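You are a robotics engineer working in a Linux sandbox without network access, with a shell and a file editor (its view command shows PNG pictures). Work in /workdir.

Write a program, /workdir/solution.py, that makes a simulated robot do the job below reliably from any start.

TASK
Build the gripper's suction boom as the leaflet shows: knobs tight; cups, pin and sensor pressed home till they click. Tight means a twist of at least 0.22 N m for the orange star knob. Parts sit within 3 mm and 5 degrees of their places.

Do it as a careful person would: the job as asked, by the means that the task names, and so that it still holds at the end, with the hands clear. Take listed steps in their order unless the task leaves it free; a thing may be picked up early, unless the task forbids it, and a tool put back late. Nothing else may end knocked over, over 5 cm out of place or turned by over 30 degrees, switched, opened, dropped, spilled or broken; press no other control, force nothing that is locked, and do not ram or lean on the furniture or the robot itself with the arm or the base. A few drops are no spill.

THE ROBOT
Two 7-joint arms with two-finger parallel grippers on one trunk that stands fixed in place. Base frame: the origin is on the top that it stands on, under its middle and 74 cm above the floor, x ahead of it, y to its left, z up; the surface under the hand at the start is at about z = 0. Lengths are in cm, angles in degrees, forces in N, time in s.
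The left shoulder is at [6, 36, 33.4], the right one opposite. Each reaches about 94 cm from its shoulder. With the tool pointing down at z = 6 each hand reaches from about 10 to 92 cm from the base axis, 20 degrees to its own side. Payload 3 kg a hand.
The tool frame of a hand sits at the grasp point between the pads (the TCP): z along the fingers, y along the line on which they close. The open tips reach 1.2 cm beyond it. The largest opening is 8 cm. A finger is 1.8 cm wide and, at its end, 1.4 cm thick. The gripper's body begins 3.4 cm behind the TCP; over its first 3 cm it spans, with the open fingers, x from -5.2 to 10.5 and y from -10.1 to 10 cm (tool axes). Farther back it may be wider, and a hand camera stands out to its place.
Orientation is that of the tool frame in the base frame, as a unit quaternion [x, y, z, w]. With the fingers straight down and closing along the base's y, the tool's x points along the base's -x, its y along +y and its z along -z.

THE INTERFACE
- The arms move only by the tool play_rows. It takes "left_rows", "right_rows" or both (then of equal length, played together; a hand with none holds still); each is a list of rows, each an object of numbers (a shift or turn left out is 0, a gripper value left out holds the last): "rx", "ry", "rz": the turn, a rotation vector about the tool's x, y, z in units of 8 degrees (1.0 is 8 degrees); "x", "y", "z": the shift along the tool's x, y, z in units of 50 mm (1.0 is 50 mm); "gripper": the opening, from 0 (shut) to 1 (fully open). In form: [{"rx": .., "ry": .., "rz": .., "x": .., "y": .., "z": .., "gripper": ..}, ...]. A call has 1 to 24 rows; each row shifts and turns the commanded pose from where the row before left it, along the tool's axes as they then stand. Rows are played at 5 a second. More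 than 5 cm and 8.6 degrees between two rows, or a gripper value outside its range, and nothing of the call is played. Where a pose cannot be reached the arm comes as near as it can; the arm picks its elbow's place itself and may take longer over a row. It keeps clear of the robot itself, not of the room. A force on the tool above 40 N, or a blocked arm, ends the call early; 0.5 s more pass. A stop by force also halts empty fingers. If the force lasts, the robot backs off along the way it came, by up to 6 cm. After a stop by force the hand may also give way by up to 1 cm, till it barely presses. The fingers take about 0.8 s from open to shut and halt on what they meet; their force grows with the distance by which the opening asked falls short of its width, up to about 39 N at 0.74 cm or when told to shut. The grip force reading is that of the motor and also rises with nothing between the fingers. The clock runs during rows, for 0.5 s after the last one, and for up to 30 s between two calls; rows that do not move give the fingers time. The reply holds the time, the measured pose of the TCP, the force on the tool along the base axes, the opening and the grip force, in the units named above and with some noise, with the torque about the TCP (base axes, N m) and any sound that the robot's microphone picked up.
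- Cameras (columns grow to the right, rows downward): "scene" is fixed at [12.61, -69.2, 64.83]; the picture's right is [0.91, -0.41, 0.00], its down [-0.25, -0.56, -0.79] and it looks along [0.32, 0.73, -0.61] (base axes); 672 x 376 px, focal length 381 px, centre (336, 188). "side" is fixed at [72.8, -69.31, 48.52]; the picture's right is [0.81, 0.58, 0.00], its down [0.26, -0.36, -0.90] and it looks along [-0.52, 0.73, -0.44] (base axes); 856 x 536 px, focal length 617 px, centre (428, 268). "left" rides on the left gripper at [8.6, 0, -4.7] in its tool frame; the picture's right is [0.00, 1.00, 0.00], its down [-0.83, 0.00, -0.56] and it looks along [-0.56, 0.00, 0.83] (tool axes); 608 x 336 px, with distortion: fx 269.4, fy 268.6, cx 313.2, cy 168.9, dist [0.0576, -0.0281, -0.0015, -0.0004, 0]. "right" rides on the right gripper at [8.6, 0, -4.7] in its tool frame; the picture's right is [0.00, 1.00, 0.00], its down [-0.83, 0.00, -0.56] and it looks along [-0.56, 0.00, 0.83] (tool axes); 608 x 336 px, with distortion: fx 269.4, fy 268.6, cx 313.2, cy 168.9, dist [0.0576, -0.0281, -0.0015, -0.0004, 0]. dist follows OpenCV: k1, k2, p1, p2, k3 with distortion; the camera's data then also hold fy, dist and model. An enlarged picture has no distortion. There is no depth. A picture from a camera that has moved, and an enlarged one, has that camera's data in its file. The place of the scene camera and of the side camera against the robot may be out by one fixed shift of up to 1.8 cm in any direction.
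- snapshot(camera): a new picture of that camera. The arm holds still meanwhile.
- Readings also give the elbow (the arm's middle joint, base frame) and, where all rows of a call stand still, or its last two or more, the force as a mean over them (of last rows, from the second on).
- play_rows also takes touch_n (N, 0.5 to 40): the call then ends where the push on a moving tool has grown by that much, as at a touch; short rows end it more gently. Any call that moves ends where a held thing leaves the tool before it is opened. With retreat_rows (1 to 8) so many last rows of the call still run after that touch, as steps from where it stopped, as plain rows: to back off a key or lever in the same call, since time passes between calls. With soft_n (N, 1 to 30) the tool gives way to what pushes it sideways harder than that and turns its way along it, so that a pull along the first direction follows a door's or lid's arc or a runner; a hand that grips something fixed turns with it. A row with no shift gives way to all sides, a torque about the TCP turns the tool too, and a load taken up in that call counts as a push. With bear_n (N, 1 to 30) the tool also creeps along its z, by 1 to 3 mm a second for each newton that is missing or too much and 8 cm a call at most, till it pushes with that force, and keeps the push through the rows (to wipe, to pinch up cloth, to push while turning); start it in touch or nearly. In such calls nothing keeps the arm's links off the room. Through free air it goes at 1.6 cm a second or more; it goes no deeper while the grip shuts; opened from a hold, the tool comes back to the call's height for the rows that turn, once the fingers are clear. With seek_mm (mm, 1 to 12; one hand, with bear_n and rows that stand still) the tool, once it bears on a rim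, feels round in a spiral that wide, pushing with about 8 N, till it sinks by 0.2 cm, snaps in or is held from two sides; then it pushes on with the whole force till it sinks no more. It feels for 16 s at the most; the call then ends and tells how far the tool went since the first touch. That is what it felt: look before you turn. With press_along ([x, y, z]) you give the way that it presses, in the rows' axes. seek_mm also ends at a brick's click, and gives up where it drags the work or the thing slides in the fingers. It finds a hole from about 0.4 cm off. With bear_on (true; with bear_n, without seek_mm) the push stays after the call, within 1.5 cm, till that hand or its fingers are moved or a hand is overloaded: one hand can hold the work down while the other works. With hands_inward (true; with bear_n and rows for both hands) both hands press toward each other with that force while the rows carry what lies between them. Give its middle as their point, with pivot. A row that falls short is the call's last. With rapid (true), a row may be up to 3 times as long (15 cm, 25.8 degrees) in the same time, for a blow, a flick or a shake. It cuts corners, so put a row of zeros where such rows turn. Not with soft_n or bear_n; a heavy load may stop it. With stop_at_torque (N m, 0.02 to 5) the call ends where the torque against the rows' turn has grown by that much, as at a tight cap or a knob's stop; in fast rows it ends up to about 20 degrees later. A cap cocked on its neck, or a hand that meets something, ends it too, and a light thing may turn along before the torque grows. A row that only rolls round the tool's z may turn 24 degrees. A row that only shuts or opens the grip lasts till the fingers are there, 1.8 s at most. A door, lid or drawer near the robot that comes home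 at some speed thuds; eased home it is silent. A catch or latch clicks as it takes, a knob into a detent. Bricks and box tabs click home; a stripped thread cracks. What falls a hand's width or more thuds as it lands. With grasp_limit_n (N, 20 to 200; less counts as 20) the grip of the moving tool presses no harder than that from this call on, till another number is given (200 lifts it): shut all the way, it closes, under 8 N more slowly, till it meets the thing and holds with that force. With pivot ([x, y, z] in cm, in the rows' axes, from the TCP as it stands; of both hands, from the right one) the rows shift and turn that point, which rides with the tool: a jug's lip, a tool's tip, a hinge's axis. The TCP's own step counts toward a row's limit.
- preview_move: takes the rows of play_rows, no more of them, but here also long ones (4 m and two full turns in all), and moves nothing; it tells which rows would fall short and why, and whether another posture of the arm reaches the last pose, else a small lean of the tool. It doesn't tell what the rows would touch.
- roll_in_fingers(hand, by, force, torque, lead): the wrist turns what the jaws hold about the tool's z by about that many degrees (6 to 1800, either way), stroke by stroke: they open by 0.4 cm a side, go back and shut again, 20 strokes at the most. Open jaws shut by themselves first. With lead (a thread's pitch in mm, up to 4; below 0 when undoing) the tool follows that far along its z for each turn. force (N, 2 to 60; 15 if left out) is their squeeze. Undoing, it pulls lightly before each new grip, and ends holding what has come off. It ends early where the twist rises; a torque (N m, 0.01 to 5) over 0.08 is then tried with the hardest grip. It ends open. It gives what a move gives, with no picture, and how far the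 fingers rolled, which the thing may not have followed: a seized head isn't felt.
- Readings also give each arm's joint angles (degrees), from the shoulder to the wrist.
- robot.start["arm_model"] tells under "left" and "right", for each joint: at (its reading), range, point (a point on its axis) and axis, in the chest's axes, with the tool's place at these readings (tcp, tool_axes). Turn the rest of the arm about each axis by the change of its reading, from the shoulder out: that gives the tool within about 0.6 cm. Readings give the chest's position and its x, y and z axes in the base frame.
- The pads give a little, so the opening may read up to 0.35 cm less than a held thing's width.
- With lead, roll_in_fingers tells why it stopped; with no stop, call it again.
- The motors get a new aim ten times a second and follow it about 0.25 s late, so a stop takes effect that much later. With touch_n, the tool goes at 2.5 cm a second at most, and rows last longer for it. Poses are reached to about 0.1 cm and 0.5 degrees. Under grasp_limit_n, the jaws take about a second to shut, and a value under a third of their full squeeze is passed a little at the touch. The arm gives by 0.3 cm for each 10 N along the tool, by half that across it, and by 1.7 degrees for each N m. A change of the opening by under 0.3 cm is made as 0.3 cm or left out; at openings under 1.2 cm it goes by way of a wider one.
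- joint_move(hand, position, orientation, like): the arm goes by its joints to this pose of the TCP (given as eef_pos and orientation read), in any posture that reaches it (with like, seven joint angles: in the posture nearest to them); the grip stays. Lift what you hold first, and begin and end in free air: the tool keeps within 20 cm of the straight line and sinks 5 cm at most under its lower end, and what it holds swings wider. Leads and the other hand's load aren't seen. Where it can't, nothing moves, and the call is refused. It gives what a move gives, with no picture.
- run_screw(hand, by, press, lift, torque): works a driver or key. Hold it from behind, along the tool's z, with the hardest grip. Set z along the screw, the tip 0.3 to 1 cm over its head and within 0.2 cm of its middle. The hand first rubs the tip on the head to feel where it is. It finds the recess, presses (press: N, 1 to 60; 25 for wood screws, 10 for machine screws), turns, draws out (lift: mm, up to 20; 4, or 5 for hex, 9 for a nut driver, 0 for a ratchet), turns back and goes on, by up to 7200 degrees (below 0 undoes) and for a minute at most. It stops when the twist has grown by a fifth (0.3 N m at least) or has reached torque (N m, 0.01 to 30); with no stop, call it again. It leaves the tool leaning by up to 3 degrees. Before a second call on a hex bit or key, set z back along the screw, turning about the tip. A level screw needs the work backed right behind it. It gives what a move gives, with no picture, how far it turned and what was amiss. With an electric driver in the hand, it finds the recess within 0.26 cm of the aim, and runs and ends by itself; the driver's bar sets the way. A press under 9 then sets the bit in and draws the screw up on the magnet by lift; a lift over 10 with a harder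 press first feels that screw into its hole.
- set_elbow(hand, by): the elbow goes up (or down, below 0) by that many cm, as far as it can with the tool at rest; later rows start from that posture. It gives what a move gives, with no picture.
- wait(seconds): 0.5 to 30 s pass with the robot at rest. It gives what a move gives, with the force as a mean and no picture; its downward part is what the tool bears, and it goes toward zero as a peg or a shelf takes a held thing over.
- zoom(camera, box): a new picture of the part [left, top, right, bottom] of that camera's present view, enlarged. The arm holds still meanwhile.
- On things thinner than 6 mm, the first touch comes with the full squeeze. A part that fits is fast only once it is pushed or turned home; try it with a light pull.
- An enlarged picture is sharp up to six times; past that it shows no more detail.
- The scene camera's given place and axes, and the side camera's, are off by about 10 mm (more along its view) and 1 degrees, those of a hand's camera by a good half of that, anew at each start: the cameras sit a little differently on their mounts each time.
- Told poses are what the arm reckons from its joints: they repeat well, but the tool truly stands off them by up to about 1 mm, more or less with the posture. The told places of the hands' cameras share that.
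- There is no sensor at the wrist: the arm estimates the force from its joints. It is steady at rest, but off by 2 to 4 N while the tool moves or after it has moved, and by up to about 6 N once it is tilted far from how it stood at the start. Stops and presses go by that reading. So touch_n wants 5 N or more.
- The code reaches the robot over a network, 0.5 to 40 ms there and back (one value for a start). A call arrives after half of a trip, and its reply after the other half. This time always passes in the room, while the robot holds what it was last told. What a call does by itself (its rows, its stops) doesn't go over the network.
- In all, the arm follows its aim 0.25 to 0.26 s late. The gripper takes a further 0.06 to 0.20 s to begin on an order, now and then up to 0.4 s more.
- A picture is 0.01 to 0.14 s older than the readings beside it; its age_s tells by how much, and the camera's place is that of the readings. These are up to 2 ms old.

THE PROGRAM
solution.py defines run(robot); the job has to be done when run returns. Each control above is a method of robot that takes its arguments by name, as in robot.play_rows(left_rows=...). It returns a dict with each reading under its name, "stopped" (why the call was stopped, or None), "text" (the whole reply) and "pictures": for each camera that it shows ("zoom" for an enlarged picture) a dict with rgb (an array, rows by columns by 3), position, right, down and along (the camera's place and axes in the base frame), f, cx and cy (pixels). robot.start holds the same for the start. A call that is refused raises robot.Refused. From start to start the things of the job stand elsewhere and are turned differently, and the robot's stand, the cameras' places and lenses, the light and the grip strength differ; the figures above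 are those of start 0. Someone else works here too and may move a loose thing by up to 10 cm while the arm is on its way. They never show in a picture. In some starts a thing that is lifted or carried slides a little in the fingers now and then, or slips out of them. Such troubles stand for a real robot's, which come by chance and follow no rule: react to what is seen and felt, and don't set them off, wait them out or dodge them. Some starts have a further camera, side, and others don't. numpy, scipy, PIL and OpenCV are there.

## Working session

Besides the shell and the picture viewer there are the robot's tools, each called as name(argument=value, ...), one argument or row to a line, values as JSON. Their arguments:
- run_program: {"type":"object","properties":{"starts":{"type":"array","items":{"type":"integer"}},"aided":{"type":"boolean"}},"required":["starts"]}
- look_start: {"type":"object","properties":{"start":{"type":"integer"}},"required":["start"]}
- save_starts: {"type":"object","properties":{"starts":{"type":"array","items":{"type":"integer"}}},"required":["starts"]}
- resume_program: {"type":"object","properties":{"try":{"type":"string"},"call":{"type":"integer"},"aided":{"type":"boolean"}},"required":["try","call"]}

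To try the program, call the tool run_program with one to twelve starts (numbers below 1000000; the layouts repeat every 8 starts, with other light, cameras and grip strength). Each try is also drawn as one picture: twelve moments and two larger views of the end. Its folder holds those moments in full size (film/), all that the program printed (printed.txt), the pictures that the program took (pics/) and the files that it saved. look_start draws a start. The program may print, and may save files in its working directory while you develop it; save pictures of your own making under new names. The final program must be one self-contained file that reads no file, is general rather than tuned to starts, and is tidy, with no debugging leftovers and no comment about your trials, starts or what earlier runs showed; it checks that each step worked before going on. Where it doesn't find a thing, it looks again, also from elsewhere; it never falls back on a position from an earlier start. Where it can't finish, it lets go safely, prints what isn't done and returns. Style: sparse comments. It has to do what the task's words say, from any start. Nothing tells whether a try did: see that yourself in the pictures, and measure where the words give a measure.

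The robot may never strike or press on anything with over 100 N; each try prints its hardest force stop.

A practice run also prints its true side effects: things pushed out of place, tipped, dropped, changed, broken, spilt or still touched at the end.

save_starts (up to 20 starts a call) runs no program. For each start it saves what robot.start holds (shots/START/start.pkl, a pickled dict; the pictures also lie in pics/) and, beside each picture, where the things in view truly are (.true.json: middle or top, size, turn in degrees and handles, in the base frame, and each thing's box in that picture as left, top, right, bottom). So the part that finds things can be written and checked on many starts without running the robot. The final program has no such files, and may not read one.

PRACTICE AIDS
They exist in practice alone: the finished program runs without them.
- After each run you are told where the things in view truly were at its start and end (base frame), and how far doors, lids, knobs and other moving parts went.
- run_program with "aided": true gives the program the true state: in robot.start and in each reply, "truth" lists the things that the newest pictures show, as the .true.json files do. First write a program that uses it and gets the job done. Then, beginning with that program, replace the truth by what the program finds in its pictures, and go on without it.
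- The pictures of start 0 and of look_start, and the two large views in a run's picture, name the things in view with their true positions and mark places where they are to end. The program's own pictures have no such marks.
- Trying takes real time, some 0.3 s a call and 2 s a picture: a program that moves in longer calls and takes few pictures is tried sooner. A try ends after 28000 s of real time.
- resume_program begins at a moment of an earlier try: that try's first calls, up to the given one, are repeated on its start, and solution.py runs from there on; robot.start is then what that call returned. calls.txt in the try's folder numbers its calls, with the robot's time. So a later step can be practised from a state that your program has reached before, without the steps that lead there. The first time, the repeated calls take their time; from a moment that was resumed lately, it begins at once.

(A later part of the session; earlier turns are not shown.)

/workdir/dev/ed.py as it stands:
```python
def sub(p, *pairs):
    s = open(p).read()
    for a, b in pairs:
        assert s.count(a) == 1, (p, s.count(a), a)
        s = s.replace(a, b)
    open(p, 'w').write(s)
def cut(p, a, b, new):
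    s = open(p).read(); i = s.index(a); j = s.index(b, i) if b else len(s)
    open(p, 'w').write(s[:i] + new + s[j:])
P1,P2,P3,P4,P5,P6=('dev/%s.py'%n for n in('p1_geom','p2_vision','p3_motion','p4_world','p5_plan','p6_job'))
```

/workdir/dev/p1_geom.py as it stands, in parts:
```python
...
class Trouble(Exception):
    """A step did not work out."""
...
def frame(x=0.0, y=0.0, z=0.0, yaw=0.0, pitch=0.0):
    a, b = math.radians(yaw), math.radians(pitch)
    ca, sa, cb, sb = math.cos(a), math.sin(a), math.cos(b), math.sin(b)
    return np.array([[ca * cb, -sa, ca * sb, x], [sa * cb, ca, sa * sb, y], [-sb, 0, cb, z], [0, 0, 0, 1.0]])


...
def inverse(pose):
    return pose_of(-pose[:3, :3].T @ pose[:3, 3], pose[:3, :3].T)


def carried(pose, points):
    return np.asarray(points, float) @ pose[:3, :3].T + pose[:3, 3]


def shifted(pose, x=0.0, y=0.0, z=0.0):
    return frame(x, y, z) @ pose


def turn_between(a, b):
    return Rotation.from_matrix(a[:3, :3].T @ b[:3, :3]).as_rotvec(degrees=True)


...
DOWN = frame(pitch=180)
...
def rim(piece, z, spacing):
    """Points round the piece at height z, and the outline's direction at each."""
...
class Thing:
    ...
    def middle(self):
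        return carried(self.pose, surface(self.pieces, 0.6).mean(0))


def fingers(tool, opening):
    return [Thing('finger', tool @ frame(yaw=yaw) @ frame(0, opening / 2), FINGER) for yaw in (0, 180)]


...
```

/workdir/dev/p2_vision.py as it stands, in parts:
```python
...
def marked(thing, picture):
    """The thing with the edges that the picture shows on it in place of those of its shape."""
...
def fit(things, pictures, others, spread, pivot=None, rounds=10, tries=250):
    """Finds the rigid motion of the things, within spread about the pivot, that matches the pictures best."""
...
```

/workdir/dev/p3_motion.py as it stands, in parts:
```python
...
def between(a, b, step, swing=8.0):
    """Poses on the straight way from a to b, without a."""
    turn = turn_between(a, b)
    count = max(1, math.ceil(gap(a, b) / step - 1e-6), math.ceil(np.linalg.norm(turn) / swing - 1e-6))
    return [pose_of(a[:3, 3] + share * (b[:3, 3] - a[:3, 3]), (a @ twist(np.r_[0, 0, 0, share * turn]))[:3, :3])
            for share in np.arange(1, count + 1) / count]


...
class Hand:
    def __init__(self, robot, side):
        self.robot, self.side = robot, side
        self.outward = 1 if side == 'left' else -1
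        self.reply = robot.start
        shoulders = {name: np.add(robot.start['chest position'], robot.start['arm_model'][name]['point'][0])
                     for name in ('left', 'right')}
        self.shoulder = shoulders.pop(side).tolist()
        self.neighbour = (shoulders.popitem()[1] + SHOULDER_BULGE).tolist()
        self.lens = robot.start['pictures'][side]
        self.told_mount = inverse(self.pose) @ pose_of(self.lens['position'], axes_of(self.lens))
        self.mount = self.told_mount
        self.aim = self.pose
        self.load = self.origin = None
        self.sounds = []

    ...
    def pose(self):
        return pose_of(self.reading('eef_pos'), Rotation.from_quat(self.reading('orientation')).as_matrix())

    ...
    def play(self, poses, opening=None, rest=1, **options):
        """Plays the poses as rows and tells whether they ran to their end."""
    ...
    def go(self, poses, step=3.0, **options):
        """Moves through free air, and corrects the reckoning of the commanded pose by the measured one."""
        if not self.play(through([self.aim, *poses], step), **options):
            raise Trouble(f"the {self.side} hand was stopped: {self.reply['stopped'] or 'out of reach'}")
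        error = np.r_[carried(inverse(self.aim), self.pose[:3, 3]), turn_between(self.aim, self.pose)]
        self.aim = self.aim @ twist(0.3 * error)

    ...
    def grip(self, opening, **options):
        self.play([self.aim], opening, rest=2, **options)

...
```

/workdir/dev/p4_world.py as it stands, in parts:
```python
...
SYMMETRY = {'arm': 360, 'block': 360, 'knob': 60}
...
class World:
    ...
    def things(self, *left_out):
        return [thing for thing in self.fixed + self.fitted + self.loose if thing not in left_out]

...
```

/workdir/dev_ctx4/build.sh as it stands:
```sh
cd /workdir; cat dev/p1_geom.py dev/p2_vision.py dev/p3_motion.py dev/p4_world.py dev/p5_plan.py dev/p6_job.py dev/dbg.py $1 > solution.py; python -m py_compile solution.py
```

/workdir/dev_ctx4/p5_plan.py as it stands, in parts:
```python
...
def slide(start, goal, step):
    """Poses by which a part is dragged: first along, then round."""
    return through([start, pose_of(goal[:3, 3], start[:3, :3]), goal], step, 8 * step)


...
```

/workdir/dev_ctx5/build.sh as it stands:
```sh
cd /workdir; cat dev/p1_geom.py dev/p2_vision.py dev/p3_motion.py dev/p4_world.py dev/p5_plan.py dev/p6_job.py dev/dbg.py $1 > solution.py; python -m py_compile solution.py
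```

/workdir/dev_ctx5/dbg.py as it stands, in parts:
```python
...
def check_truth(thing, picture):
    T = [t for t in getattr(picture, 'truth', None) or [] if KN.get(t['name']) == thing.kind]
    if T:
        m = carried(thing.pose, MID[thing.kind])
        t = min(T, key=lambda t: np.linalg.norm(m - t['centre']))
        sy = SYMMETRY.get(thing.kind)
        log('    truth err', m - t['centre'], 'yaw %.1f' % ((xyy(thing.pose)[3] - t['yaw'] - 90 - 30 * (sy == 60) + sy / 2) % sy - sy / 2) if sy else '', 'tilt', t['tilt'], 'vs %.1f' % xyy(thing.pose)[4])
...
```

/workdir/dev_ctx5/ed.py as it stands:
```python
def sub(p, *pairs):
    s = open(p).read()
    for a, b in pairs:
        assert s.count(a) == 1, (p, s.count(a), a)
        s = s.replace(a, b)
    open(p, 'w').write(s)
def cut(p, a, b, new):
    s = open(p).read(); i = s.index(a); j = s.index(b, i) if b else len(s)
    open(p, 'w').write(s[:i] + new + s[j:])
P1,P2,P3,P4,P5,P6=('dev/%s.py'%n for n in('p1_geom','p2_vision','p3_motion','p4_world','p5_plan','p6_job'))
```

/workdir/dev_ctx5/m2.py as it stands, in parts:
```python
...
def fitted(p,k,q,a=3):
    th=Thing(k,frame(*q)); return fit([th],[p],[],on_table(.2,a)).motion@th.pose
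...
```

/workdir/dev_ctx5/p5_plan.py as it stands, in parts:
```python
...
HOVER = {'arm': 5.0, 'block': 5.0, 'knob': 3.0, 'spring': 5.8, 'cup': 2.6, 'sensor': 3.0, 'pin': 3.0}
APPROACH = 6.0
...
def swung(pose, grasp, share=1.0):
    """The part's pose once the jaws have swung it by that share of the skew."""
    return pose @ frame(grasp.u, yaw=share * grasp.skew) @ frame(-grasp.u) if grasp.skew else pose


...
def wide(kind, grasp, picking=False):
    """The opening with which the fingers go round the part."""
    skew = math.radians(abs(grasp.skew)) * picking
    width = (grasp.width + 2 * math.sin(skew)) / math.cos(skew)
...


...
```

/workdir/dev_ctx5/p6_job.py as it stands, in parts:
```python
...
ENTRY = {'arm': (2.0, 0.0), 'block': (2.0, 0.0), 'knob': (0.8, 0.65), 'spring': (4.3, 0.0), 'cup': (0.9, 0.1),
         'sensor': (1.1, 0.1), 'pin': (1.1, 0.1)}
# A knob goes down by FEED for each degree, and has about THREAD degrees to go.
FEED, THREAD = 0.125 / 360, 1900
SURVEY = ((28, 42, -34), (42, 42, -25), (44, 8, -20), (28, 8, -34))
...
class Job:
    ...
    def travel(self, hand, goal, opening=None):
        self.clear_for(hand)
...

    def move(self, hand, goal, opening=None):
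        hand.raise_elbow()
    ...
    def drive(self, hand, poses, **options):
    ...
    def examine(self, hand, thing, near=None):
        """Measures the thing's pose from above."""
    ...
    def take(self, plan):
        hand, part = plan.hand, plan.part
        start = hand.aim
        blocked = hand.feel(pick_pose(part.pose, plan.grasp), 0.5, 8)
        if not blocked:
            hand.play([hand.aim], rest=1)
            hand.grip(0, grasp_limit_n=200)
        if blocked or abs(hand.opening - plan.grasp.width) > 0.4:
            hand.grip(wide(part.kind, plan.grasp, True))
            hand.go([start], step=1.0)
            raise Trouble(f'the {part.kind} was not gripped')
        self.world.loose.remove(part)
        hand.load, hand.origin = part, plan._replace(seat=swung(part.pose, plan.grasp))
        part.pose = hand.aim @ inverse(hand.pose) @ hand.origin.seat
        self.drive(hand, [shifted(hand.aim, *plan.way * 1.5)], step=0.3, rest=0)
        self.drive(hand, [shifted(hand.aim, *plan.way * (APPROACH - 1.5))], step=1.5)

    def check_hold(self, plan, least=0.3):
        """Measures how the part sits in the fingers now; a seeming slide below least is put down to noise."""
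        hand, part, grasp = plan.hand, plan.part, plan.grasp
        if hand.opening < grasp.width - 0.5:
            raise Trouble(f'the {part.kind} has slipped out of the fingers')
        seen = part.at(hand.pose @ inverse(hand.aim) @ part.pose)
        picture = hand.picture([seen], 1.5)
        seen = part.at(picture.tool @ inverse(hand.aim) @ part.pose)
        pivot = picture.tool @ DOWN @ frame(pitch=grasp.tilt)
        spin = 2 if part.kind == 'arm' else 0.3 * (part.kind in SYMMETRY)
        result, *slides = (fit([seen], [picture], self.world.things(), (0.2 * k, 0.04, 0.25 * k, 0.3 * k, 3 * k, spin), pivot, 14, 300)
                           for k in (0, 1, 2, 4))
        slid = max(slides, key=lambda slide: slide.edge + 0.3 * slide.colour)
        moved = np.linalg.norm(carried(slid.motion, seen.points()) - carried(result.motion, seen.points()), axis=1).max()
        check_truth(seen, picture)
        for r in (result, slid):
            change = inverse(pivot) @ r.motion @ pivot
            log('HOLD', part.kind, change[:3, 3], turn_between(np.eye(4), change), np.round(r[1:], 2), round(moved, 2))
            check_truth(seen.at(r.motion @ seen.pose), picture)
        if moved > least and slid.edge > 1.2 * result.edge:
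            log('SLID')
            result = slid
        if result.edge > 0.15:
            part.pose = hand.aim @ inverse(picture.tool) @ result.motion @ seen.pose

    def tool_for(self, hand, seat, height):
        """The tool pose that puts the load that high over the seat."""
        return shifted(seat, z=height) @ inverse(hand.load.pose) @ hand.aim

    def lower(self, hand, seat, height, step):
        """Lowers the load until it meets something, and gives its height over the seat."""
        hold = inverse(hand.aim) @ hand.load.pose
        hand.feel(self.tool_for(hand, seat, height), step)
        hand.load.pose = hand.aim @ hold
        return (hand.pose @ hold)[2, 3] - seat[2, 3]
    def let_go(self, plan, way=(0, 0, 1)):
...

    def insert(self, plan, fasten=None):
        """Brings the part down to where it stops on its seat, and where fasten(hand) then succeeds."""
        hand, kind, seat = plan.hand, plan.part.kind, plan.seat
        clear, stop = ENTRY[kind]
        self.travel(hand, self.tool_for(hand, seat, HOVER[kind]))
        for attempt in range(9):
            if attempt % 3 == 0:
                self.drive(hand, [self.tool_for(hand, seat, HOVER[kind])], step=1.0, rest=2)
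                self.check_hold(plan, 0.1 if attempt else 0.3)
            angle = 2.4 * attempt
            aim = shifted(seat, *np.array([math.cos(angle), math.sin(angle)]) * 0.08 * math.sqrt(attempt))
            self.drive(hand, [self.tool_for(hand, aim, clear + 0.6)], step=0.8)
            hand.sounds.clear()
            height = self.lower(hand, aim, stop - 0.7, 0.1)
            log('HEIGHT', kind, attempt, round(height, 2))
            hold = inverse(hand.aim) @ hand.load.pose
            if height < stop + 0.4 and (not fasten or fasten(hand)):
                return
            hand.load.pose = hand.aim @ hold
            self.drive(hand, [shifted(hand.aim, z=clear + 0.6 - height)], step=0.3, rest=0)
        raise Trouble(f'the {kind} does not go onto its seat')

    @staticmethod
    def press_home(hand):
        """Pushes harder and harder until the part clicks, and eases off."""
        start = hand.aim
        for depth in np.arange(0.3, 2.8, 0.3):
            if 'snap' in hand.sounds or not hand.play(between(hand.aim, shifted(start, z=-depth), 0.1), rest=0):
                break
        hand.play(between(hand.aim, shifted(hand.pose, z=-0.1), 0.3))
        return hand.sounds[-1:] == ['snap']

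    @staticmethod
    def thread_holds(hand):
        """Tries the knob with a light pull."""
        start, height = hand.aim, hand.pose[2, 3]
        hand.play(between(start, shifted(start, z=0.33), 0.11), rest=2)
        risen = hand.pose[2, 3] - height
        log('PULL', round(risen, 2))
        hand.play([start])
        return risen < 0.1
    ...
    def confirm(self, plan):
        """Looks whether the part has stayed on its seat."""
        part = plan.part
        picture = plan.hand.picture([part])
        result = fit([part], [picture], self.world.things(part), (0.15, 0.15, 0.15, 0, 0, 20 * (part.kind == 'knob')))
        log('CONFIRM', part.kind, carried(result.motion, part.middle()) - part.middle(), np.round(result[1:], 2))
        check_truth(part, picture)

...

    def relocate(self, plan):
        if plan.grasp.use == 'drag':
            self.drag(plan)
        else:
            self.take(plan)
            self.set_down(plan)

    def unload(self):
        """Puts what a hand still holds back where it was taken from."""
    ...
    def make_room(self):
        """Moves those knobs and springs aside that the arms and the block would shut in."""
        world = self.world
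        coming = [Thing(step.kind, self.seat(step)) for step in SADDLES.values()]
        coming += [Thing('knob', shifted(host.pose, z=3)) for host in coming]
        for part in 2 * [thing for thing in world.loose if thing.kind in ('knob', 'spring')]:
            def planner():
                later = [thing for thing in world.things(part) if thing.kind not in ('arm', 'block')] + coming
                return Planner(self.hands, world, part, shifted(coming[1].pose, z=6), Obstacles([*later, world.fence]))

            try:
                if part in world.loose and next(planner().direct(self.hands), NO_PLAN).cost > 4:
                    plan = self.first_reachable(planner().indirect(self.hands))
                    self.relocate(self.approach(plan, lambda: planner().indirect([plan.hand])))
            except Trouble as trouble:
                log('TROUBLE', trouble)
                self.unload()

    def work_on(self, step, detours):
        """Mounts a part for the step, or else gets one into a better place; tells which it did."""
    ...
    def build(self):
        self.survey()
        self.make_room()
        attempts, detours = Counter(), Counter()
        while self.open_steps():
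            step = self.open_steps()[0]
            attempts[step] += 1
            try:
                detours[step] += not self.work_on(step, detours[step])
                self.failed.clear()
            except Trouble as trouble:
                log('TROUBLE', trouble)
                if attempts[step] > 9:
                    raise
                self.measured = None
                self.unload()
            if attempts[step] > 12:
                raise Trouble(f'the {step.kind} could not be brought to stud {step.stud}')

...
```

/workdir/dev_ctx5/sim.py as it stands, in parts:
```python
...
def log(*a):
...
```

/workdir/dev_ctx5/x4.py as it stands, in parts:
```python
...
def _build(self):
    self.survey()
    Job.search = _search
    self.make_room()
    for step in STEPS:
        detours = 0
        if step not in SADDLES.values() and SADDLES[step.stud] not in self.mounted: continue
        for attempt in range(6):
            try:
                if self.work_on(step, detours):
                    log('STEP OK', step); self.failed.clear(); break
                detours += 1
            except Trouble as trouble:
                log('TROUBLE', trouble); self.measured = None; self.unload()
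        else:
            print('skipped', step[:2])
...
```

```bash
cd /workdir; rm -rf dev_ctx6; cp -r dev dev_ctx6; python - <<'E'
exec(open('dev/ed.py').read())
sub(P3,("self.load = self.origin = None","self.load = self.origin = self.look = None"))
cut(P6,"        self.world.loose.remove(part)\n        hand.load, hand.origin","    def tool_for",'''        self.world.loose.remove(part)
        hand.load, hand.origin = part, plan._replace(seat=swung(part.pose, plan.grasp))
        self.note_hold(plan)
        self.drive(hand, [shifted(hand.aim, *plan.way * 1.5)], step=0.3, rest=0)
        self.drive(hand, [shifted(hand.aim, *plan.way * (APPROACH - 1.5))], step=1.5)

    def note_hold(self, plan):
        """Measures the gripped part while it still stands, and notes how it looks in the fingers."""
        hand, part, grasp = plan.hand, plan.part, plan.grasp
        part.pose = hand.origin.seat
        picture = hand.picture([part], 1.5)
        spread = (0.3 if grasp.skew else 0.05, 0.08, 0, 0, 0, 1.5 * (part.kind in SYMMETRY))
        result = fit([part], [picture], self.world.things(), spread, picture.tool @ DOWN @ frame(pitch=grasp.tilt))
        check_truth(part, picture)
        if result.edge > 0.15:
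            move([part], result.motion)
        log('NOTE', part.kind, part.pose[:3, 3] - hand.origin.seat[:3, 3], np.round(result[1:], 2))
        check_truth(part, picture)
        hand.look = marked(part, picture)
        part.pose = hand.aim @ inverse(picture.tool) @ part.pose

    def check_hold(self, plan):
        """Looks whether the part has slid in the fingers, and how far."""
        hand, part, grasp = plan.hand, plan.part, plan.grasp
        if hand.opening < grasp.width - 0.5:
            raise Trouble(f'the {part.kind} has slipped out of the fingers')
        hold = inverse(hand.aim) @ part.pose
        picture = hand.picture([part.at(hand.pose @ hold)], 1.5)
        seen = hand.look.at(picture.tool @ hold)
        pivot = picture.tool @ DOWN @ frame(pitch=grasp.tilt)
        still, *slides = (fit([seen], [picture], [], (0.2 * k, 0.03, 0.25 * k, 0.3 * k, 3 * k, 2 * k * (part.kind == 'arm')), pivot, 14)
                          for k in (0.15, 1, 2, 4))
        slid = max(slides, key=lambda slide: slide.edge)
        for r in (still, slid):
            change = inverse(pivot) @ r.motion @ pivot
            log('HOLD', part.kind, change[:3, 3], turn_between(np.eye(4), change), np.round(r[1:], 2))
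        check_truth(seen, picture)
        if slid.edge > max(0.25, 1.25 * still.edge):
            log('SLID')
            check_truth(seen.at(slid.motion @ seen.pose), picture)
            part.pose = hand.aim @ inverse(picture.tool) @ slid.motion @ seen.pose

''')
cut(P6,"    def insert(self","    def relocate",'''    def insert(self, plan, fasten=None):
        """Brings the part down onto its seat, feeling round for the way in; fasten(plan, height) tells whether it took."""
        hand, part, seat = plan.hand, plan.part, plan.seat
        clear, stop = ENTRY[part.kind]
        self.travel(hand, self.tool_for(hand, seat, HOVER[part.kind]))
        for attempt in range(16):
            if attempt % 4 == 0:
                self.drive(hand, [self.tool_for(hand, seat, HOVER[part.kind])], step=1.0, rest=2)
                self.check_hold(plan)
            aim = shifted(seat, *carried(frame(yaw=137.5 * attempt), (0.07 * math.sqrt(attempt), 0, 0)))
            self.drive(hand, [self.tool_for(hand, aim, clear + 0.6)], step=0.8)
            hand.sounds.clear()
            height = self.lower(hand, aim, stop - 0.7, 0.1)
            log('HEIGHT', part.kind, attempt, round(height, 2))
            hold = inverse(hand.aim) @ part.pose
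            if stop - 0.4 < height < clear + 0.3 and (fasten(plan, height) if fasten else height < stop + 0.4):
                return
            part.pose = hand.aim @ hold
            self.drive(hand, [shifted(hand.aim, z=clear + 0.6 - height)], step=0.3, rest=0)
        raise Trouble(f'the {part.kind} does not go onto its seat')

    @staticmethod
    def press_home(plan, height):
        """Pushes harder and harder until the part clicks, but only lightly while it may stand on a rim."""
        hand = plan.hand
        start = hand.aim
        for depth in np.arange(0.3, 3.2, 0.3):
            if 'snap' in hand.sounds or not hand.play(between(hand.aim, shifted(start, z=-depth), 0.1), rest=0):
                break
            sunk = start[2, 3] - hand.pose[2, 3]
            if depth - sunk > (0.8 if height - sunk > 0.45 else 2.0) or height - sunk < -0.8:
                break
        hand.play(between(hand.aim, shifted(hand.pose, z=-0.1), 0.3))
        return hand.sounds[-1:] == ['snap']

    @staticmethod
    def start_thread(plan, height):
        """Gives the knob a first turn and tries it with a light pull."""
        hand = plan.hand
        axis, hold = frame(*plan.part.pose[:3, 3]), inverse(hand.aim) @ plan.part.pose
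        hand.play([axis @ frame(yaw=-FIRST_TURN * k / 4) @ inverse(axis) @ hand.aim for k in range(1, 5)])
        start, before = hand.aim, hand.pose[2, 3]
        hand.play(between(start, shifted(start, z=0.48), 0.12), rest=2)
        risen = hand.pose[2, 3] - before
        log('PULL', round(risen, 2))
        hand.play(between(hand.aim, start, 0.25))
        plan.part.pose = hand.aim @ hold
        return risen < 0.17

    def screw_down(self, plan):
        """Turns the knob stroke by stroke until it twists the jaws apart."""
        hand, grasp = plan.hand, plan.grasp
        axis = frame(*plan.part.pose[:3, 3])
        hold = frame(yaw=FIRST_TURN) @ inverse(axis) @ hand.aim
        axis = shifted(axis, *(hand.pose - hand.aim)[:3, 3])
        hand.load = None

        def swing(start, end, lead):
            yaws = np.linspace(start, end, math.ceil(abs(end - start) / 8) + 1)[1:]
            return [axis @ frame(z=-FEED * (turned + lead * (yaw - start)), yaw=-yaw) @ hold for yaw in yaws]

        turned, at = 0, FIRST_TURN
        square = (FIRST_TURN + grasp.spin) % 60
        while turned < THREAD + 800:
            hand.grip(wide('knob', grasp))
            hand.go(swing(at, square, 0) or [hand.aim])
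            hand.grip(0, grasp_limit_n=24)
            snug = hand.opening
            if snug < 2.6:
                raise Trouble('the knob has come off its stud')
            late = turned + grasp.stroke > THREAD - 400
            marks = np.linspace(square, grasp.stroke, math.ceil((grasp.stroke - square) / 30) + 1 if late else 2)
            for start, at in zip(marks, marks[1:]):
                if not hand.play(swing(start, at, 1), rest=0):
                    raise Trouble('the hand was stopped at the knob')
                turned += at - start
                if late and hand.opening > snug + 0.15:
                    log('TIGHT', turned, hand.opening - snug)
                    return
            log('STROKE', turned, snug, hand.opening)
            square = 0
        raise Trouble('the knob did not come tight')

    def confirm(self, plan):
        """Looks whether the part has stayed on its seat."""
        part = plan.part
        picture = plan.hand.picture([part])
        result = fit([part], [picture], self.world.things(), (0.15, 0.15, 0.15, 0, 0, 20 * (part.kind == 'knob')))
        log('CONFIRM', part.kind, carried(result.motion, part.middle()) - part.middle(), np.round(result[1:], 2))
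        check_truth(part, picture)
        if result.edge < 0.13 or result.colour < 0.4:
            raise Trouble(f'the {part.kind} has not stayed on its seat')

    def mount(self, plan):
        kind = plan.part.kind
        self.take(plan)
        self.insert(plan, {'knob': self.start_thread, **dict.fromkeys(('cup', 'sensor', 'pin'), self.press_home)}.get(kind))
        try:
            if kind == 'knob':
                self.screw_down(plan)
        finally:
            self.let_go(plan)
        self.confirm(plan)
        self.world.fitted.append(plan.part)

''')
sub(P6,("FEED, THREAD = 0.125 / 360, 1900","FEED, THREAD, FIRST_TURN = 0.125 / 360, 1900, 24"),
("""            try:
                detours[step] += not""","""            try:
                self.unload()
                detours[step] += not"""),
("""                self.measured = None
                self.unload()
""","""                self.measured = None
"""),
("""            try:
                if part in world.loose and next""","""            try:
                self.unload()
                if part in world.loose and next"""),
("""                log('TROUBLE', trouble)
                self.unload()

    def work_on""","""                log('TROUBLE', trouble)

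    def work_on"""))
sub('dev/x4.py',("""                if self.work_on(step, detours):""","""                self.unload()
                if self.work_on(step, detours):"""),("self.measured = None; self.unload()","self.measured = None"))
E
grep -n "spin % 60\|grasp.spin" dev/p5_plan.py dev/p6_job.py dev_ctx6/p6_job.py; cat dev/lg.sh; sed -n 1,60p dev/sim.py
```

```text
dev/p5_plan.py:41:    pose = frame(grasp.u, 0, grasp.z, grasp.spin, -grasp.tilt) @ twist([0, 0, 0, grasp.roll, 0, 0]) @ DOWN
dev/p5_plan.py:137:            alike = grasp._replace(skew=0, cost=0, spin=grasp.spin * (SYMMETRY.get(part.kind) == 360))
dev/p5_plan.py:140:                plan = Plan(cost + extra + more, hand, part, grasp, way, seat @ frame(yaw=alike.spin - grasp.spin))
dev/p6_job.py:394:        square = (FIRST_TURN + grasp.spin) % 60
dev_ctx6/p6_job.py:375:        turned, stroke = 0, grasp.stroke - grasp.spin % 60
# usage: lg.sh RUN  -> log without motion lines
grep -v '^[0-9]* [0-9]*    [lr] [0-9]' /workdir/runs/$1/log.txt | grep -v ' PIC ' | cut -c1-220
import sys,pickle,json,time
for f in ('p1_geom','p2_vision','p3_motion','p4_world','p5_plan','p6_job'): exec(open(f'dev/{f}.py').read())
np.set_printoptions(precision=1,suppress=True,linewidth=170)
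def log(*a):
    if a[0] in ('NO ROUTE','TROUBLE'): print('  ',*a)
def dump(x): return ''
def xyy(T): return np.r_[T[:2,3],np.degrees(np.arctan2(T[1,0],T[0,0]))]
KN={'black cup arm':'arm','yellow stem spring':'spring','red locator block':'block','blue bellows cup':'cup','tall locating pin':'pin','orange-tipped sensor':'sensor','orange star knob':'knob'}
LEAF={0:(53.7,-1,0.3),1:(45.6,21,3),7:(55,14.6,-2.5)}
class R:
    class Refused(Exception): pass
    def __init__(s,n): s.start=pickle.load(open(f'shots/{n}/start.pkl','rb'))
def truth(n):
    T={}
    import glob
    for m in (n,n+8):
        for f in glob.glob(f'shots/{m}/pics/*.true.json'):
            d=json.load(open(f)); d=d['things'] if isinstance(d,dict) else d
            for t in d:
                k=KN.get(t['name']); x,y,_=t['centre']
                if k and all(q!=k or abs(a-x)+abs(b-y)>1 for q,a,b in T): T[k,x,y]=Thing(k,frame(x,y,t['foot_top_z'][0],t['yaw']+90+30*(k=='knob'))@frame(-2.3*(k=='arm')))
    return list(T.values())
Hand.reaches=lambda s,p:max(map(s.strain,p))<math.inf
def teleport(s,poses,opening=None,**k):
    s.aim=poses[-1]; s.op=s.op if opening is None else opening
    if s.load: TOPS.append(round(max(p[2,3] for p in poses)))
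TOPS=[]; Hand.op=8; Hand.opening=property(lambda s:s.op)
Hand.go=teleport; Hand.raise_elbow=lambda s:None
class Sim(Job):
    def survey(s):
        W=s.world; W.loose=s.parts; pin=[t for t in W.loose if t.kind=='pin'][0].pose[:2,3]
        W.boom=Thing('boom',frame(pin[0]+4,pin[1]+40)); W.rack=Thing('rack',frame(pin[0]+3,pin[1])); x,y,a=s.leaf
        W.fence.pose=frame(30,pin[1]+104); W.fixed+=[W.boom,W.rack,Thing('leaflet',frame(x,y,.3,a,30))]+[Thing('strip', shifted(c.pose, z=-0.8)) for c in W.loose if c.kind == 'cup']
    def search(s): pass
    def measure(s,*a): pass
    def approach(s,plan,replan):
        mounting=plan.seat[2,3]>1
        g=plan.grasp; t=time.process_time()
        print('  %s %s %s c%.1f u%g sp%d ti%d sk%d st%d ro%d w%g'%(plan.part.kind,plan.hand.side[0],'M' if mounting else 'STAGE' if g.use!='drag' else 'DRAG',plan.cost,g.u,g.spin,g.tilt,g.skew,g.stroke,g.roll,g.width),xyy(plan.part.pose),'' if mounting else xyy(plan.seat),'%.0fs'%(t-s.t)) if (plan.cost>3.5 or plan.part.kind=='block' or not mounting or s.v) else 0; s.t=t
        s.look_down(plan.hand,plan.part.pose[:3,3]); h=plan.hand; s.travel(h,shifted(pick_pose(plan.part.pose,g),*plan.way*APPROACH),wide(plan.part.kind,g,True))
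        if g.use!='drag':
            s.world.loose.remove(plan.part); h.load=plan.part.at(shifted(swung(plan.part.pose,g),*plan.way*APPROACH))
            try: s.travel(h,s.tool_for(h,plan.seat,HOVER[plan.part.kind] if mounting else 3))
            finally: h.load=None; s.world.loose.append(plan.part)
            h.aim=shifted(plan.seat@held_at(g),z=5)
        return plan
    def mount(s,plan): s.world.loose.remove(plan.part); plan.part.pose=plan.seat; s.world.fitted.append(plan.part)
    def relocate(s,plan): plan.part.pose=plan.seat
def random_layout(n):
    rng=np.random.default_rng(n); U=rng.uniform
    dx,dy=rng.choice([0,0,0,-5,5]),rng.choice([-10,-5,0,0,5,10,15]); O=frame(dx,dy)
    P=[Thing('pin',O@frame(26,-37,.5)),Thing('sensor',O@frame(32,-37,.5))]+[Thing('cup',O@frame(43,y,.8)) for y in(-19,-27,-35)]
    leaf=(U(50.5,55.5)+dx,U(-5,15)+dy,U(-4,12))
    F=[Thing('boom',O@frame(30,3)),Thing('rack',O@frame(29,-37)),Thing('leaflet',frame(*leaf[:2],.3,leaf[2],30)),Thing('base',frame(6,36)),Thing('base',frame(6,-36))]
    for k,c,xs,ys,a in(('block',1,(16,33),(-29,-23),25),('arm',3,(14,39),(28,50),35),('spring',3,(34,51),(24,46),0),('knob',4,(33.5,47),(-8,24),30)):
        while sum(t.kind==k for t in P)<c:
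            t=Thing(k,O@frame(U(*xs),U(*ys),0,U(-a,a))); q=t.points(); 
            if min(distance(P+F,q*(1,1,0)+(0,0,z)).min() for z in (0.3,2,4))>(0.1 if k=='block' else .4) and distance(P[5:],q,9.).min()>1.8: P.append(t)
    return P,leaf
def blockonly(j):
```

```bash
cd /workdir; python - <<'E'
exec(open('dev/ed.py').read())
sub(P6,("""        result = fit([part], [picture], self.world.things(), (0.15, 0.15, 0.15, 0, 0, 20 * (part.kind == 'knob')))""",
"""        result = fit([part], [picture], self.world.things(part), (0.15, 0.15, 0.15, 0, 0, 20 * (part.kind == 'knob')))"""),
("""            raise Trouble(f'the {part.kind} has not stayed on its seat')""","""            self.examine(plan.hand, part)"""),
("""        self.confirm(plan)
        self.world.fitted.append(plan.part)
""","""        self.world.fitted.append(plan.part)
        self.confirm(plan)
"""))
E
sh dev/build.sh dev/x4.py
```

```text
(no output)
```

run_program(
  starts=[0,4],
  aided=true,
)

```text
start 0: the program ran to its end; ended at 1891 s after 1249 calls; force stops 0; side effects: none; picture: runs/029_start0/film.png
truly, at the start (base frame, cm): black cup arm middle [29.5, 30.5, 3.7], turned -88.0 degrees; yellow stem spring middle [41.3, 29.7, 1.7], turned -90.0 degrees; black cup arm middle [29.9, 38.3, 3.7], turned -87.0 degrees; yellow stem spring middle [40.6, 36.3, 1.7], turned -73.0 degrees; black cup arm middle [40.3, 50.4, 3.7], turned -60.0 degrees; yellow stem spring middle [44.6, 39.7, 1.7], turned -78.0 degrees; red locator block middle [26.0, -28.3, 1.5], turned -91.0 degrees; blue bellows cup middle [43.0, -19.0, 2.9], turned -90.0 degrees; blue bellows cup middle [43.0, -27.0, 2.9], turned -90.0 degrees; blue bellows cup middle [43.0, -35.0, 2.9], turned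 -90.0 degrees; tall locating pin middle [26.0, -37.0, 5.6], turned -90.0 degrees; orange-tipped sensor middle [32.0, -37.0, 4.6], turned -90.0 degrees; orange star knob middle [45.7, 20.9, 1.2], turned -68.0 degrees; orange star knob middle [38.1, -1.1, 1.2], turned -70.0 degrees; orange star knob middle [38.9, 16.4, 1.2], turned -90.0 degrees; orange star knob middle [47.0, 9.4, 1.2], turned -112.0 degrees
truly, at the end (base frame, cm): black cup arm middle [32.3, -13.5, 8.9], turned -90.0 degrees; yellow stem spring middle [35.1, -13.5, 9.9], turned -120.0 degrees; black cup arm middle [27.7, -2.5, 8.9], turned 90.0 degrees; yellow stem spring middle [25.1, -2.4, 9.9], turned -162.0 degrees; black cup arm middle [32.3, 19.5, 8.9], turned -90.0 degrees; yellow stem spring middle [35.1, 19.5, 9.9], turned -108.0 degrees; red locator block middle [30.0, 8.5, 6.7], turned -90.0 degrees; blue bellows cup middle [35.0, -13.5, 13.7], turned -135.0 degrees; blue bellows cup middle [25.0, -2.5, 13.7], turned -75.0 degrees; blue bellows cup middle [35.0, 19.5, 13.7], turned -30.0 degrees; tall locating pin middle [24.9, 8.5, 12.2], turned 30.0 degrees; orange-tipped sensor middle [35.0, 8.6, 11.2], turned -15.0 degrees; orange star knob middle [30.0, 8.5, 9.4], turned -32.0 degrees; orange star knob middle [30.0, 19.5, 9.4], turned -92.0 degrees; orange star knob middle [30.0, -13.5, 9.4], turned -154.0 degrees; orange star knob middle [30.0, -2.5, 9.4], turned 76.0 degrees
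done

start 4: the program ran to its end; ended at 1908 s after 1180 calls; force stops 0; side effects: none; picture: runs/029_start4/film.png
truly, at the start (base frame, cm): black cup arm middle [25.9, 38.2, 3.7], turned -96.0 degrees; yellow stem spring middle [42.8, 29.1, 1.7], turned -74.0 degrees; black cup arm middle [29.2, 44.0, 3.7], turned -90.0 degrees; yellow stem spring middle [35.6, 35.2, 1.7], turned -80.0 degrees; black cup arm middle [19.2, 49.9, 3.7], turned -97.0 degrees; yellow stem spring middle [40.9, 38.5, 1.7], turned -127.0 degrees; red locator block middle [26.1, -22.2, 1.5], turned -111.0 degrees; blue bellows cup middle [43.0, -14.0, 2.9], turned -90.0 degrees; blue bellows cup middle [43.0, -22.0, 2.9], turned -90.0 degrees; blue bellows cup middle [43.0, -30.0, 2.9], turned -90.0 degrees; tall locating pin middle [26.0, -32.0, 5.6], turned -90.0 degrees; orange-tipped sensor middle [32.0, -32.0, 4.6], turned -90.0 degrees; orange star knob middle [38.1, 16.6, 1.2], turned -110.0 degrees; orange star knob middle [38.8, 5.2, 1.2], turned -73.0 degrees; orange star knob middle [41.2, 22.8, 1.2], turned -118.0 degrees; orange star knob middle [33.9, -1.9, 1.2], turned -117.0 degrees
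truly, at the end (base frame, cm): black cup arm middle [27.7, 2.5, 8.9], turned 90.0 degrees; yellow stem spring middle [35.0, -8.5, 9.9], turned -180.0 degrees; black cup arm middle [32.3, 24.5, 8.9], turned -90.0 degrees; yellow stem spring middle [25.1, 2.5, 9.9], turned -109.0 degrees; black cup arm middle [32.3, -8.4, 8.9], turned -90.0 degrees; yellow stem spring middle [35.1, 24.4, 9.9], turned -142.0 degrees; red locator block middle [30.0, 13.5, 6.7], turned -90.0 degrees; blue bellows cup middle [35.0, -8.5, 13.7], turned -135.0 degrees; blue bellows cup middle [25.0, 2.5, 13.7], turned -75.0 degrees; blue bellows cup middle [35.0, 24.5, 13.7], turned -45.0 degrees; tall locating pin middle [25.0, 13.5, 12.2], turned 1.0 degrees; orange-tipped sensor middle [35.0, 13.6, 11.2], turned -29.0 degrees; orange star knob middle [30.0, 2.5, 9.4], turned -99.0 degrees; orange star knob middle [30.0, -8.5, 9.4], turned -149.0 degrees; orange star knob middle [30.0, 13.5, 9.4], turned -35.0 degrees
done
```

```bash
cd /workdir; sh dev/lg.sh 029_start0 | grep -v "STROKE\|EXAMINE\|LAST\|preview\|STEP OK" | sed -n '28,400p' | grep -A1 "NOTE\|HOLD\|SLID\|HEIGHT\|PULL\|TIGHT\|CONFIRM\|TROUBLE" | grep -v '^--' | cut -c1-130 | head -150
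```

```text
90 138 NOTE knob [ 0.01  0.01 -0.  ] [ 0.39  0.88 19.2 ]
90 138     truth err [ 0.02 -0.02 -0.  ] yaw 0.2 tilt 0 vs 0.0
95 144 HOLD knob [ 0.02  0.01 -0.01] [ 0.01 -0.63 -0.  ] [ 0.58  0.96 58.95]
95 144 HOLD knob [ 0.02  0.01 -0.  ] [ 0.14 -0.96 -0.  ] [ 0.58  0.96 58.95]
95 144     truth err [-0.    0.02  0.02] yaw -0.0 tilt 0 vs 0.2
117 178 NOTE knob [-0.03 -0.08  0.  ] [ 0.39  0.93 14.25]
117 178     truth err [ 0.   -0.02  0.  ] yaw 0.3 tilt 0 vs 0.0
122 182 HOLD knob [-0.01 -0.    0.  ] [-0.    0.11  0.  ] [ 0.63  0.91 60.  ]
122 182 HOLD knob [-0.01 -0.    0.  ] [-0.04  0.13 -0.  ] [ 0.64  0.91 60.  ]
122 182     truth err [-0.   -0.04 -0.03] yaw 0.3 tilt 0 vs 0.2
146 218 NOTE arm [ 0.01 -0.01 -0.  ] [ 0.36  0.87 47.06]
146 218     truth err [ 0.07  0.04 -0.05] yaw 0.5 tilt 0 vs 0.0
152 226 HOLD arm [ 0.01 -0.01 -0.04] [-0.   -0.03 -0.06] [  0.56   0.84 104.  ]
152 226 HOLD arm [ 0.04 -0.   -0.1 ] [-0.01  0.42 -0.07] [  0.57   0.84 104.  ]
152 226     truth err [-0.   -0.    0.02] yaw 0.1 tilt 0 vs 0.3
155 235 HEIGHT arm 0 0.03
158 238 CONFIRM arm [ 0.03 -0.01  0.  ] [ 0.4   0.83 57.46]
158 238     truth err [ 0.04  0.03 -0.05] yaw 0.0 tilt 0 vs 0.0
175 255 NOTE arm [-0.01  0.03  0.  ] [ 0.44  0.99 47.06]
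175 255     truth err [ 0.05  0.07 -0.05] yaw -0.0 tilt 0 vs 0.0
182 268 HOLD arm [-0.01  0.   -0.02] [ 0.   -0.42  0.14] [  0.58   0.99 104.  ]
182 268 HOLD arm [-0.03 -0.01 -0.02] [ 0.61 -0.77  0.28] [  0.59   0.99 104.  ]
182 268     truth err [ 0.05 -0.    0.02] yaw 0.2 tilt 0 vs 0.0
185 277 HEIGHT arm 0 0.02
188 280 CONFIRM arm [ 0.01  0.05 -0.07] [ 0.45  1.   57.72]
188 280     truth err [ 0.05  0.01 -0.05] yaw 0.0 tilt 0 vs 0.0
203 301 NOTE arm [-0.01 -0.01 -0.  ] [ 0.36  0.91 59.28]
203 301     truth err [ 0.06  0.04 -0.05] yaw 0.4 tilt 0 vs 0.0
208 306 HOLD arm [ 0.01 -0.   -0.03] [-0.   -0.01 -0.01] [  0.56   0.83 104.  ]
208 306 HOLD arm [ 0.03  0.   -0.07] [0.07 0.39 0.04] [  0.56   0.84 104.  ]
208 306     truth err [-0.    0.06  0.  ] yaw 0.1 tilt 0 vs 0.1
231 337 NOTE arm [ 0.    0.02 -0.  ] [ 0.47  0.99 46.28]
231 337     truth err [ 0.06  0.07 -0.05] yaw -0.2 tilt 0 vs 0.0
238 348 HOLD arm [-0.02 -0.01 -0.01] [ 0.   -0.6  -0.13] [  0.63   0.99 104.  ]
238 348 HOLD arm [-0.02 -0.01 -0.03] [ 0.06 -0.64 -0.14] [  0.63   0.99 103.48]
238 348     truth err [0.   0.05 0.02] yaw -0.0 tilt 0 vs 0.2
241 357 HEIGHT arm 0 0.04
244 360 CONFIRM arm [ 0.08 -0.01 -0.  ] [ 0.47  0.97 58.5 ]
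244 360     truth err [ 0.03  0.03 -0.05] yaw 0.0 tilt 0 vs 0.0
282 432 NOTE block [0.03 0.06 0.  ] [ 0.49  0.88 58.58]
282 432     truth err [ 0.1  -0.02  0.  ] yaw 0.3 tilt 0 vs 0.0
289 442 HOLD block [ 0.01  0.   -0.01] [-0.   -0.13  0.  ] [  0.69   0.88 116.  ]
289 442 HOLD block [ 0.01  0.   -0.01] [-0.05 -0.15  0.  ] [  0.69   0.88 116.  ]
289 442     truth err [ 0.02  0.03 -0.03] yaw 0.1 tilt 0 vs 0.4
292 452 HEIGHT block 0 0.03
295 455 CONFIRM block [-0.1   0.03 -0.08] [ 0.58  0.83 57.71]
295 455     truth err [0.03 0.03 0.  ] yaw 0.0 tilt 0 vs 0.0
317 490 NOTE knob [ 0.02 -0.   -0.  ] [ 0.51  0.97 13.5 ]
317 490     truth err [ 0.03 -0.07 -0.  ] yaw -0.5 tilt 0 vs 0.0
323 498 HOLD knob [-0.01 -0.01  0.  ] [-0.01 -0.69  0.  ] [ 0.62  0.92 60.  ]
323 498 HOLD knob [-0.03 -0.    0.02] [-0.16 -0.98  0.  ] [ 0.63  0.92 59.55]
323 498     truth err [ 0.07 -0.    0.  ] yaw -0.5 tilt 0 vs 0.2
325 503 HEIGHT knob 0 0.7
327 506 PULL 0.01
404 682 TIGHT 1896.0 0.3500000000000001
407 685 CONFIRM knob [-0.07 -0.07 -0.02] [ 0.05  0.97 16.65]
407 685     truth err [ 0.04  0.07 -0.  ] yaw -28.4 tilt 0 vs 0.0
431 721 TROUBLE the knob was not gripped
435 725     truth err [0.01 0.05 0.  ] yaw 0.2 tilt 0 vs 0.0
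438 730 TROUBLE something has been moved
442 735     truth err [0.01 0.07 0.  ] yaw 0.1 tilt 0 vs 0.0
455 748 NOTE knob [-0.03 -0.03  0.  ] [ 0.53  0.96 17.1 ]
455 748     truth err [ 0.02 -0.02  0.  ] yaw -0.7 tilt 0 vs 0.0
462 759 HOLD knob [ 0.02  0.01 -0.01] [-0.01 -0.58  0.  ] [ 0.53  0.97 58.35]
462 759 HOLD knob [ 0.02  0.01 -0.02] [-0.17 -0.71 -0.  ] [ 0.53  0.97 58.05]
462 759     truth err [-0.02  0.01 -0.02] yaw -0.9 tilt 1 vs 0.4
464 763 HEIGHT knob 0 0.73
466 767 PULL 0.0
524 917 TIGHT 1896.0 0.3500000000000001
527 920 CONFIRM knob [ 0.02 -0.06  0.03] [ 0.55  1.   17.4 ]
527 920     truth err [ 0.01  0.07 -0.  ] yaw -27.9 tilt 0 vs 0.0
545 937 NOTE knob [-0.03 -0.02  0.  ] [ 0.41  0.99 18.15]
545 937     truth err [0.01 0.08 0.  ] yaw -1.2 tilt 0 vs 0.0
551 945 HOLD knob [ 0.02 -0.01 -0.02] [-0.   -0.32  0.  ] [ 0.56  0.98 59.85]
551 945 HOLD knob [ 0.05 -0.   -0.04] [-0.09 -0.7   0.  ] [ 0.57  0.98 59.85]
551 945     truth err [ 0.05  0.03 -0.02] yaw -1.4 tilt 0 vs 0.2
553 949 HEIGHT knob 0 0.69
555 952 PULL 0.0
691 1199 TIGHT 1886.0 0.28000000000000025
694 1202 CONFIRM knob [ 0.06 -0.01  0.07] [ 0.59  1.   18.  ]
694 1202     truth err [ 0.05  0.02 -0.  ] yaw -26.2 tilt 0 vs 0.0
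804 1226 NOTE knob [-0.03 -0.03 -0.  ] [ 0.5   0.98 13.2 ]
804 1226     truth err [-0.02  0.05 -0.  ] yaw -0.1 tilt 0 vs 0.0
809 1231 HOLD knob [-0.01 -0.    0.03] [0.   0.15 0.  ] [ 0.56  0.99 60.  ]
809 1231 HOLD knob [-0.01 -0.    0.04] [0.02 0.36 0.  ] [ 0.56  0.99 59.7 ]
809 1231     truth err [ 0.01  0.08 -0.  ] yaw 0.0 tilt 0 vs 0.1
830 1260 NOTE knob [0.05 0.04 0.  ] [ 0.43  0.88 17.85]
830 1260     truth err [0.01 0.08 0.  ] yaw 0.3 tilt 0 vs 0.0
837 1270 HOLD knob [ 0.01 -0.01 -0.01] [ 0.01 -0.67 -0.  ] [ 0.6   0.95 57.3 ]
837 1270 HOLD knob [ 0.01 -0.01 -0.  ] [ 0.23 -0.8   0.  ] [ 0.61  0.95 57.3 ]
837 1270     truth err [ 0.09 -0.03 -0.03] yaw 0.9 tilt 0 vs 0.1
839 1275 HEIGHT knob 0 0.7
841 1278 PULL 0.0
977 1522 TIGHT 1896.0 0.3500000000000001
980 1525 CONFIRM knob [-0.06  0.03  0.01] [ 0.26  1.   17.55]
980 1525     truth err [ 0.1   0.02 -0.  ] yaw -26.1 tilt 0 vs 0.0
999 1546 NOTE spring [-0.02  0.01  0.  ] [ 0.33  0.91 21.9 ]
999 1546     truth err [ 0.04  0.06 -0.05]  tilt 0 vs 0.0
1005 1553 HOLD spring [-0. -0.  0.] [-0.01 -0.06 -0.  ] [ 0.57  0.98 60.  ]
1005 1553 HOLD spring [-0. -0.  0.] [-0.18 -0.09 -0.  ] [ 0.57  0.98 59.85]
1005 1553     truth err [0.06 0.07 0.02]  tilt 0 vs 0.2
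1009 1568 HEIGHT spring 0 0.0
1012 1571 CONFIRM spring [ 0.1  -0.08 -0.07] [ 0.54  1.   20.7 ]
1012 1571     truth err [-0.04  0.02 -0.05]  tilt 0 vs 0.0
1029 1589 NOTE spring [ 0.04 -0.03  0.  ] [ 0.36  0.99 21.9 ]
1029 1589     truth err [ 0.02 -0.03 -0.05]  tilt 0 vs 0.0
1035 1598 HOLD spring [ 0. -0. -0.] [ 0.   -0.12 -0.  ] [ 0.56  0.95 60.  ]
1035 1598 HOLD spring [ 0. -0. -0.] [ 0.02 -0.2   0.  ] [ 0.56  0.95 60.  ]
1035 1598     truth err [ 0.06  0.01 -0.02]  tilt 0 vs 0.1
1039 1612 HEIGHT spring 0 -0.03
1042 1615 CONFIRM spring [ 0.05 -0.03 -0.06] [ 0.55  0.99 20.55]
1042 1615     truth err [-0.05 -0.05 -0.05]  tilt 0 vs 0.0
1059 1633 NOTE spring [-0.1  -0.06 -0.  ] [ 0.37  0.95 22.05]
1059 1633     truth err [-0.02 -0.03 -0.05]  tilt 0 vs 0.0
1065 1641 HOLD spring [-0.  0. -0.] [0.01 0.17 0.  ] [ 0.54  0.87 60.  ]
1065 1641 HOLD spring [ 0. -0. -0.] [0.32 0.34 0.  ] [ 0.55  0.87 59.4 ]
1065 1641     truth err [ 0.04 -0.09  0.04]  tilt 0 vs 0.2
1069 1656 HEIGHT spring 0 0.01
1072 1659 CONFIRM spring [-0.    0.02 -0.03] [ 0.54  1.   20.7 ]
1072 1659     truth err [ 0.04  0.01 -0.05]  tilt 0 vs 0.0
1093 1690 NOTE cup [ 0.09  0.04 -0.  ] [ 0.26  0.98 52.2 ]
1093 1690     truth err [ 0.08  0.09 -0.05]  tilt 0 vs 0.0
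1100 1700 HOLD cup [-0.02 -0.    0.01] [0.01 0.27 0.  ] [ 0.64  0.97 70.2 ]
1100 1700 HOLD cup [-0.03 -0.    0.01] [0.04 0.31 0.  ] [ 0.64  0.97 69.84]
1100 1700     truth err [-0.11  0.17 -0.04]  tilt 0 vs 0.3
1102 1706 HEIGHT cup 0 0.41
1111 1717 CONFIRM cup [-0.02 -0.01  0.01] [ 0.52  1.   48.06]
1111 1717     truth err [ 0.03  0.04 -0.05]  tilt 0 vs 0.0
1128 1735 NOTE cup [0.04 0.11 0.  ] [ 0.28  0.97 50.4 ]
1128 1735     truth err [ 0.01  0.13 -0.05]  tilt 0 vs 0.0
1134 1743 HOLD cup [-0.03  0.01  0.02] [ 0.    0.23 -0.  ] [ 0.59  0.97 71.82]
1134 1743 HOLD cup [-0.06  0.01  0.04] [-0.04  0.18 -0.  ] [ 0.6   0.97 71.64]
1134 1743     truth err [-0.04  0.13 -0.  ]  tilt 0 vs 0.2
1136 1750 HEIGHT cup 0 0.12
1143 1758 CONFIRM cup [0.02 0.   0.04] [ 0.48  1.   48.24]
1143 1758     truth err [-0.01  0.05 -0.05]  tilt 0 vs 0.0
1160 1773 NOTE cup [-0.12  0.04  0.  ] [ 0.3   0.95 52.38]
1160 1773     truth err [-0.16  0.04 -0.05]  tilt 1 vs 0.0
1166 1781 HOLD cup [-0.03 -0.01  0.02] [-0.    0.14 -0.  ] [ 0.54  0.96 72.  ]
1166 1781 HOLD cup [-0.05 -0.01  0.03] [ 0.02  0.12 -0.  ] [ 0.55  0.96 71.82]
1166 1781     truth err [-0.04  0.11  0.02]  tilt 1 vs 0.4
1168 1786 HEIGHT cup 0 0.82
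1176 1796 CONFIRM cup [-0.02 -0.03  0.05] [ 0.49  1.   47.7 ]
1176 1796     truth err [ 0.05  0.02 -0.05]  tilt 0 vs 0.0
1194 1815 NOTE sensor [0. 0. 0.] [ 0.15  0.54 20.24]
1194 1815     truth err [-0.02  0.04 -0.05]  tilt 1 vs 0.0
1201 1825 HOLD sensor [ 0.  0. -0.] [ 0.01 -0.01 -0.  ] [ 0.5   0.94 92.  ]
1201 1825 HOLD sensor [ 0.01 -0.   -0.02] [ 0.02  0.06 -0.  ] [ 0.5   0.92 92.  ]
1201 1825     truth err [ 0.01 -0.02  0.01]  tilt 1 vs 0.2
1203 1832 HEIGHT sensor 0 0.11
```

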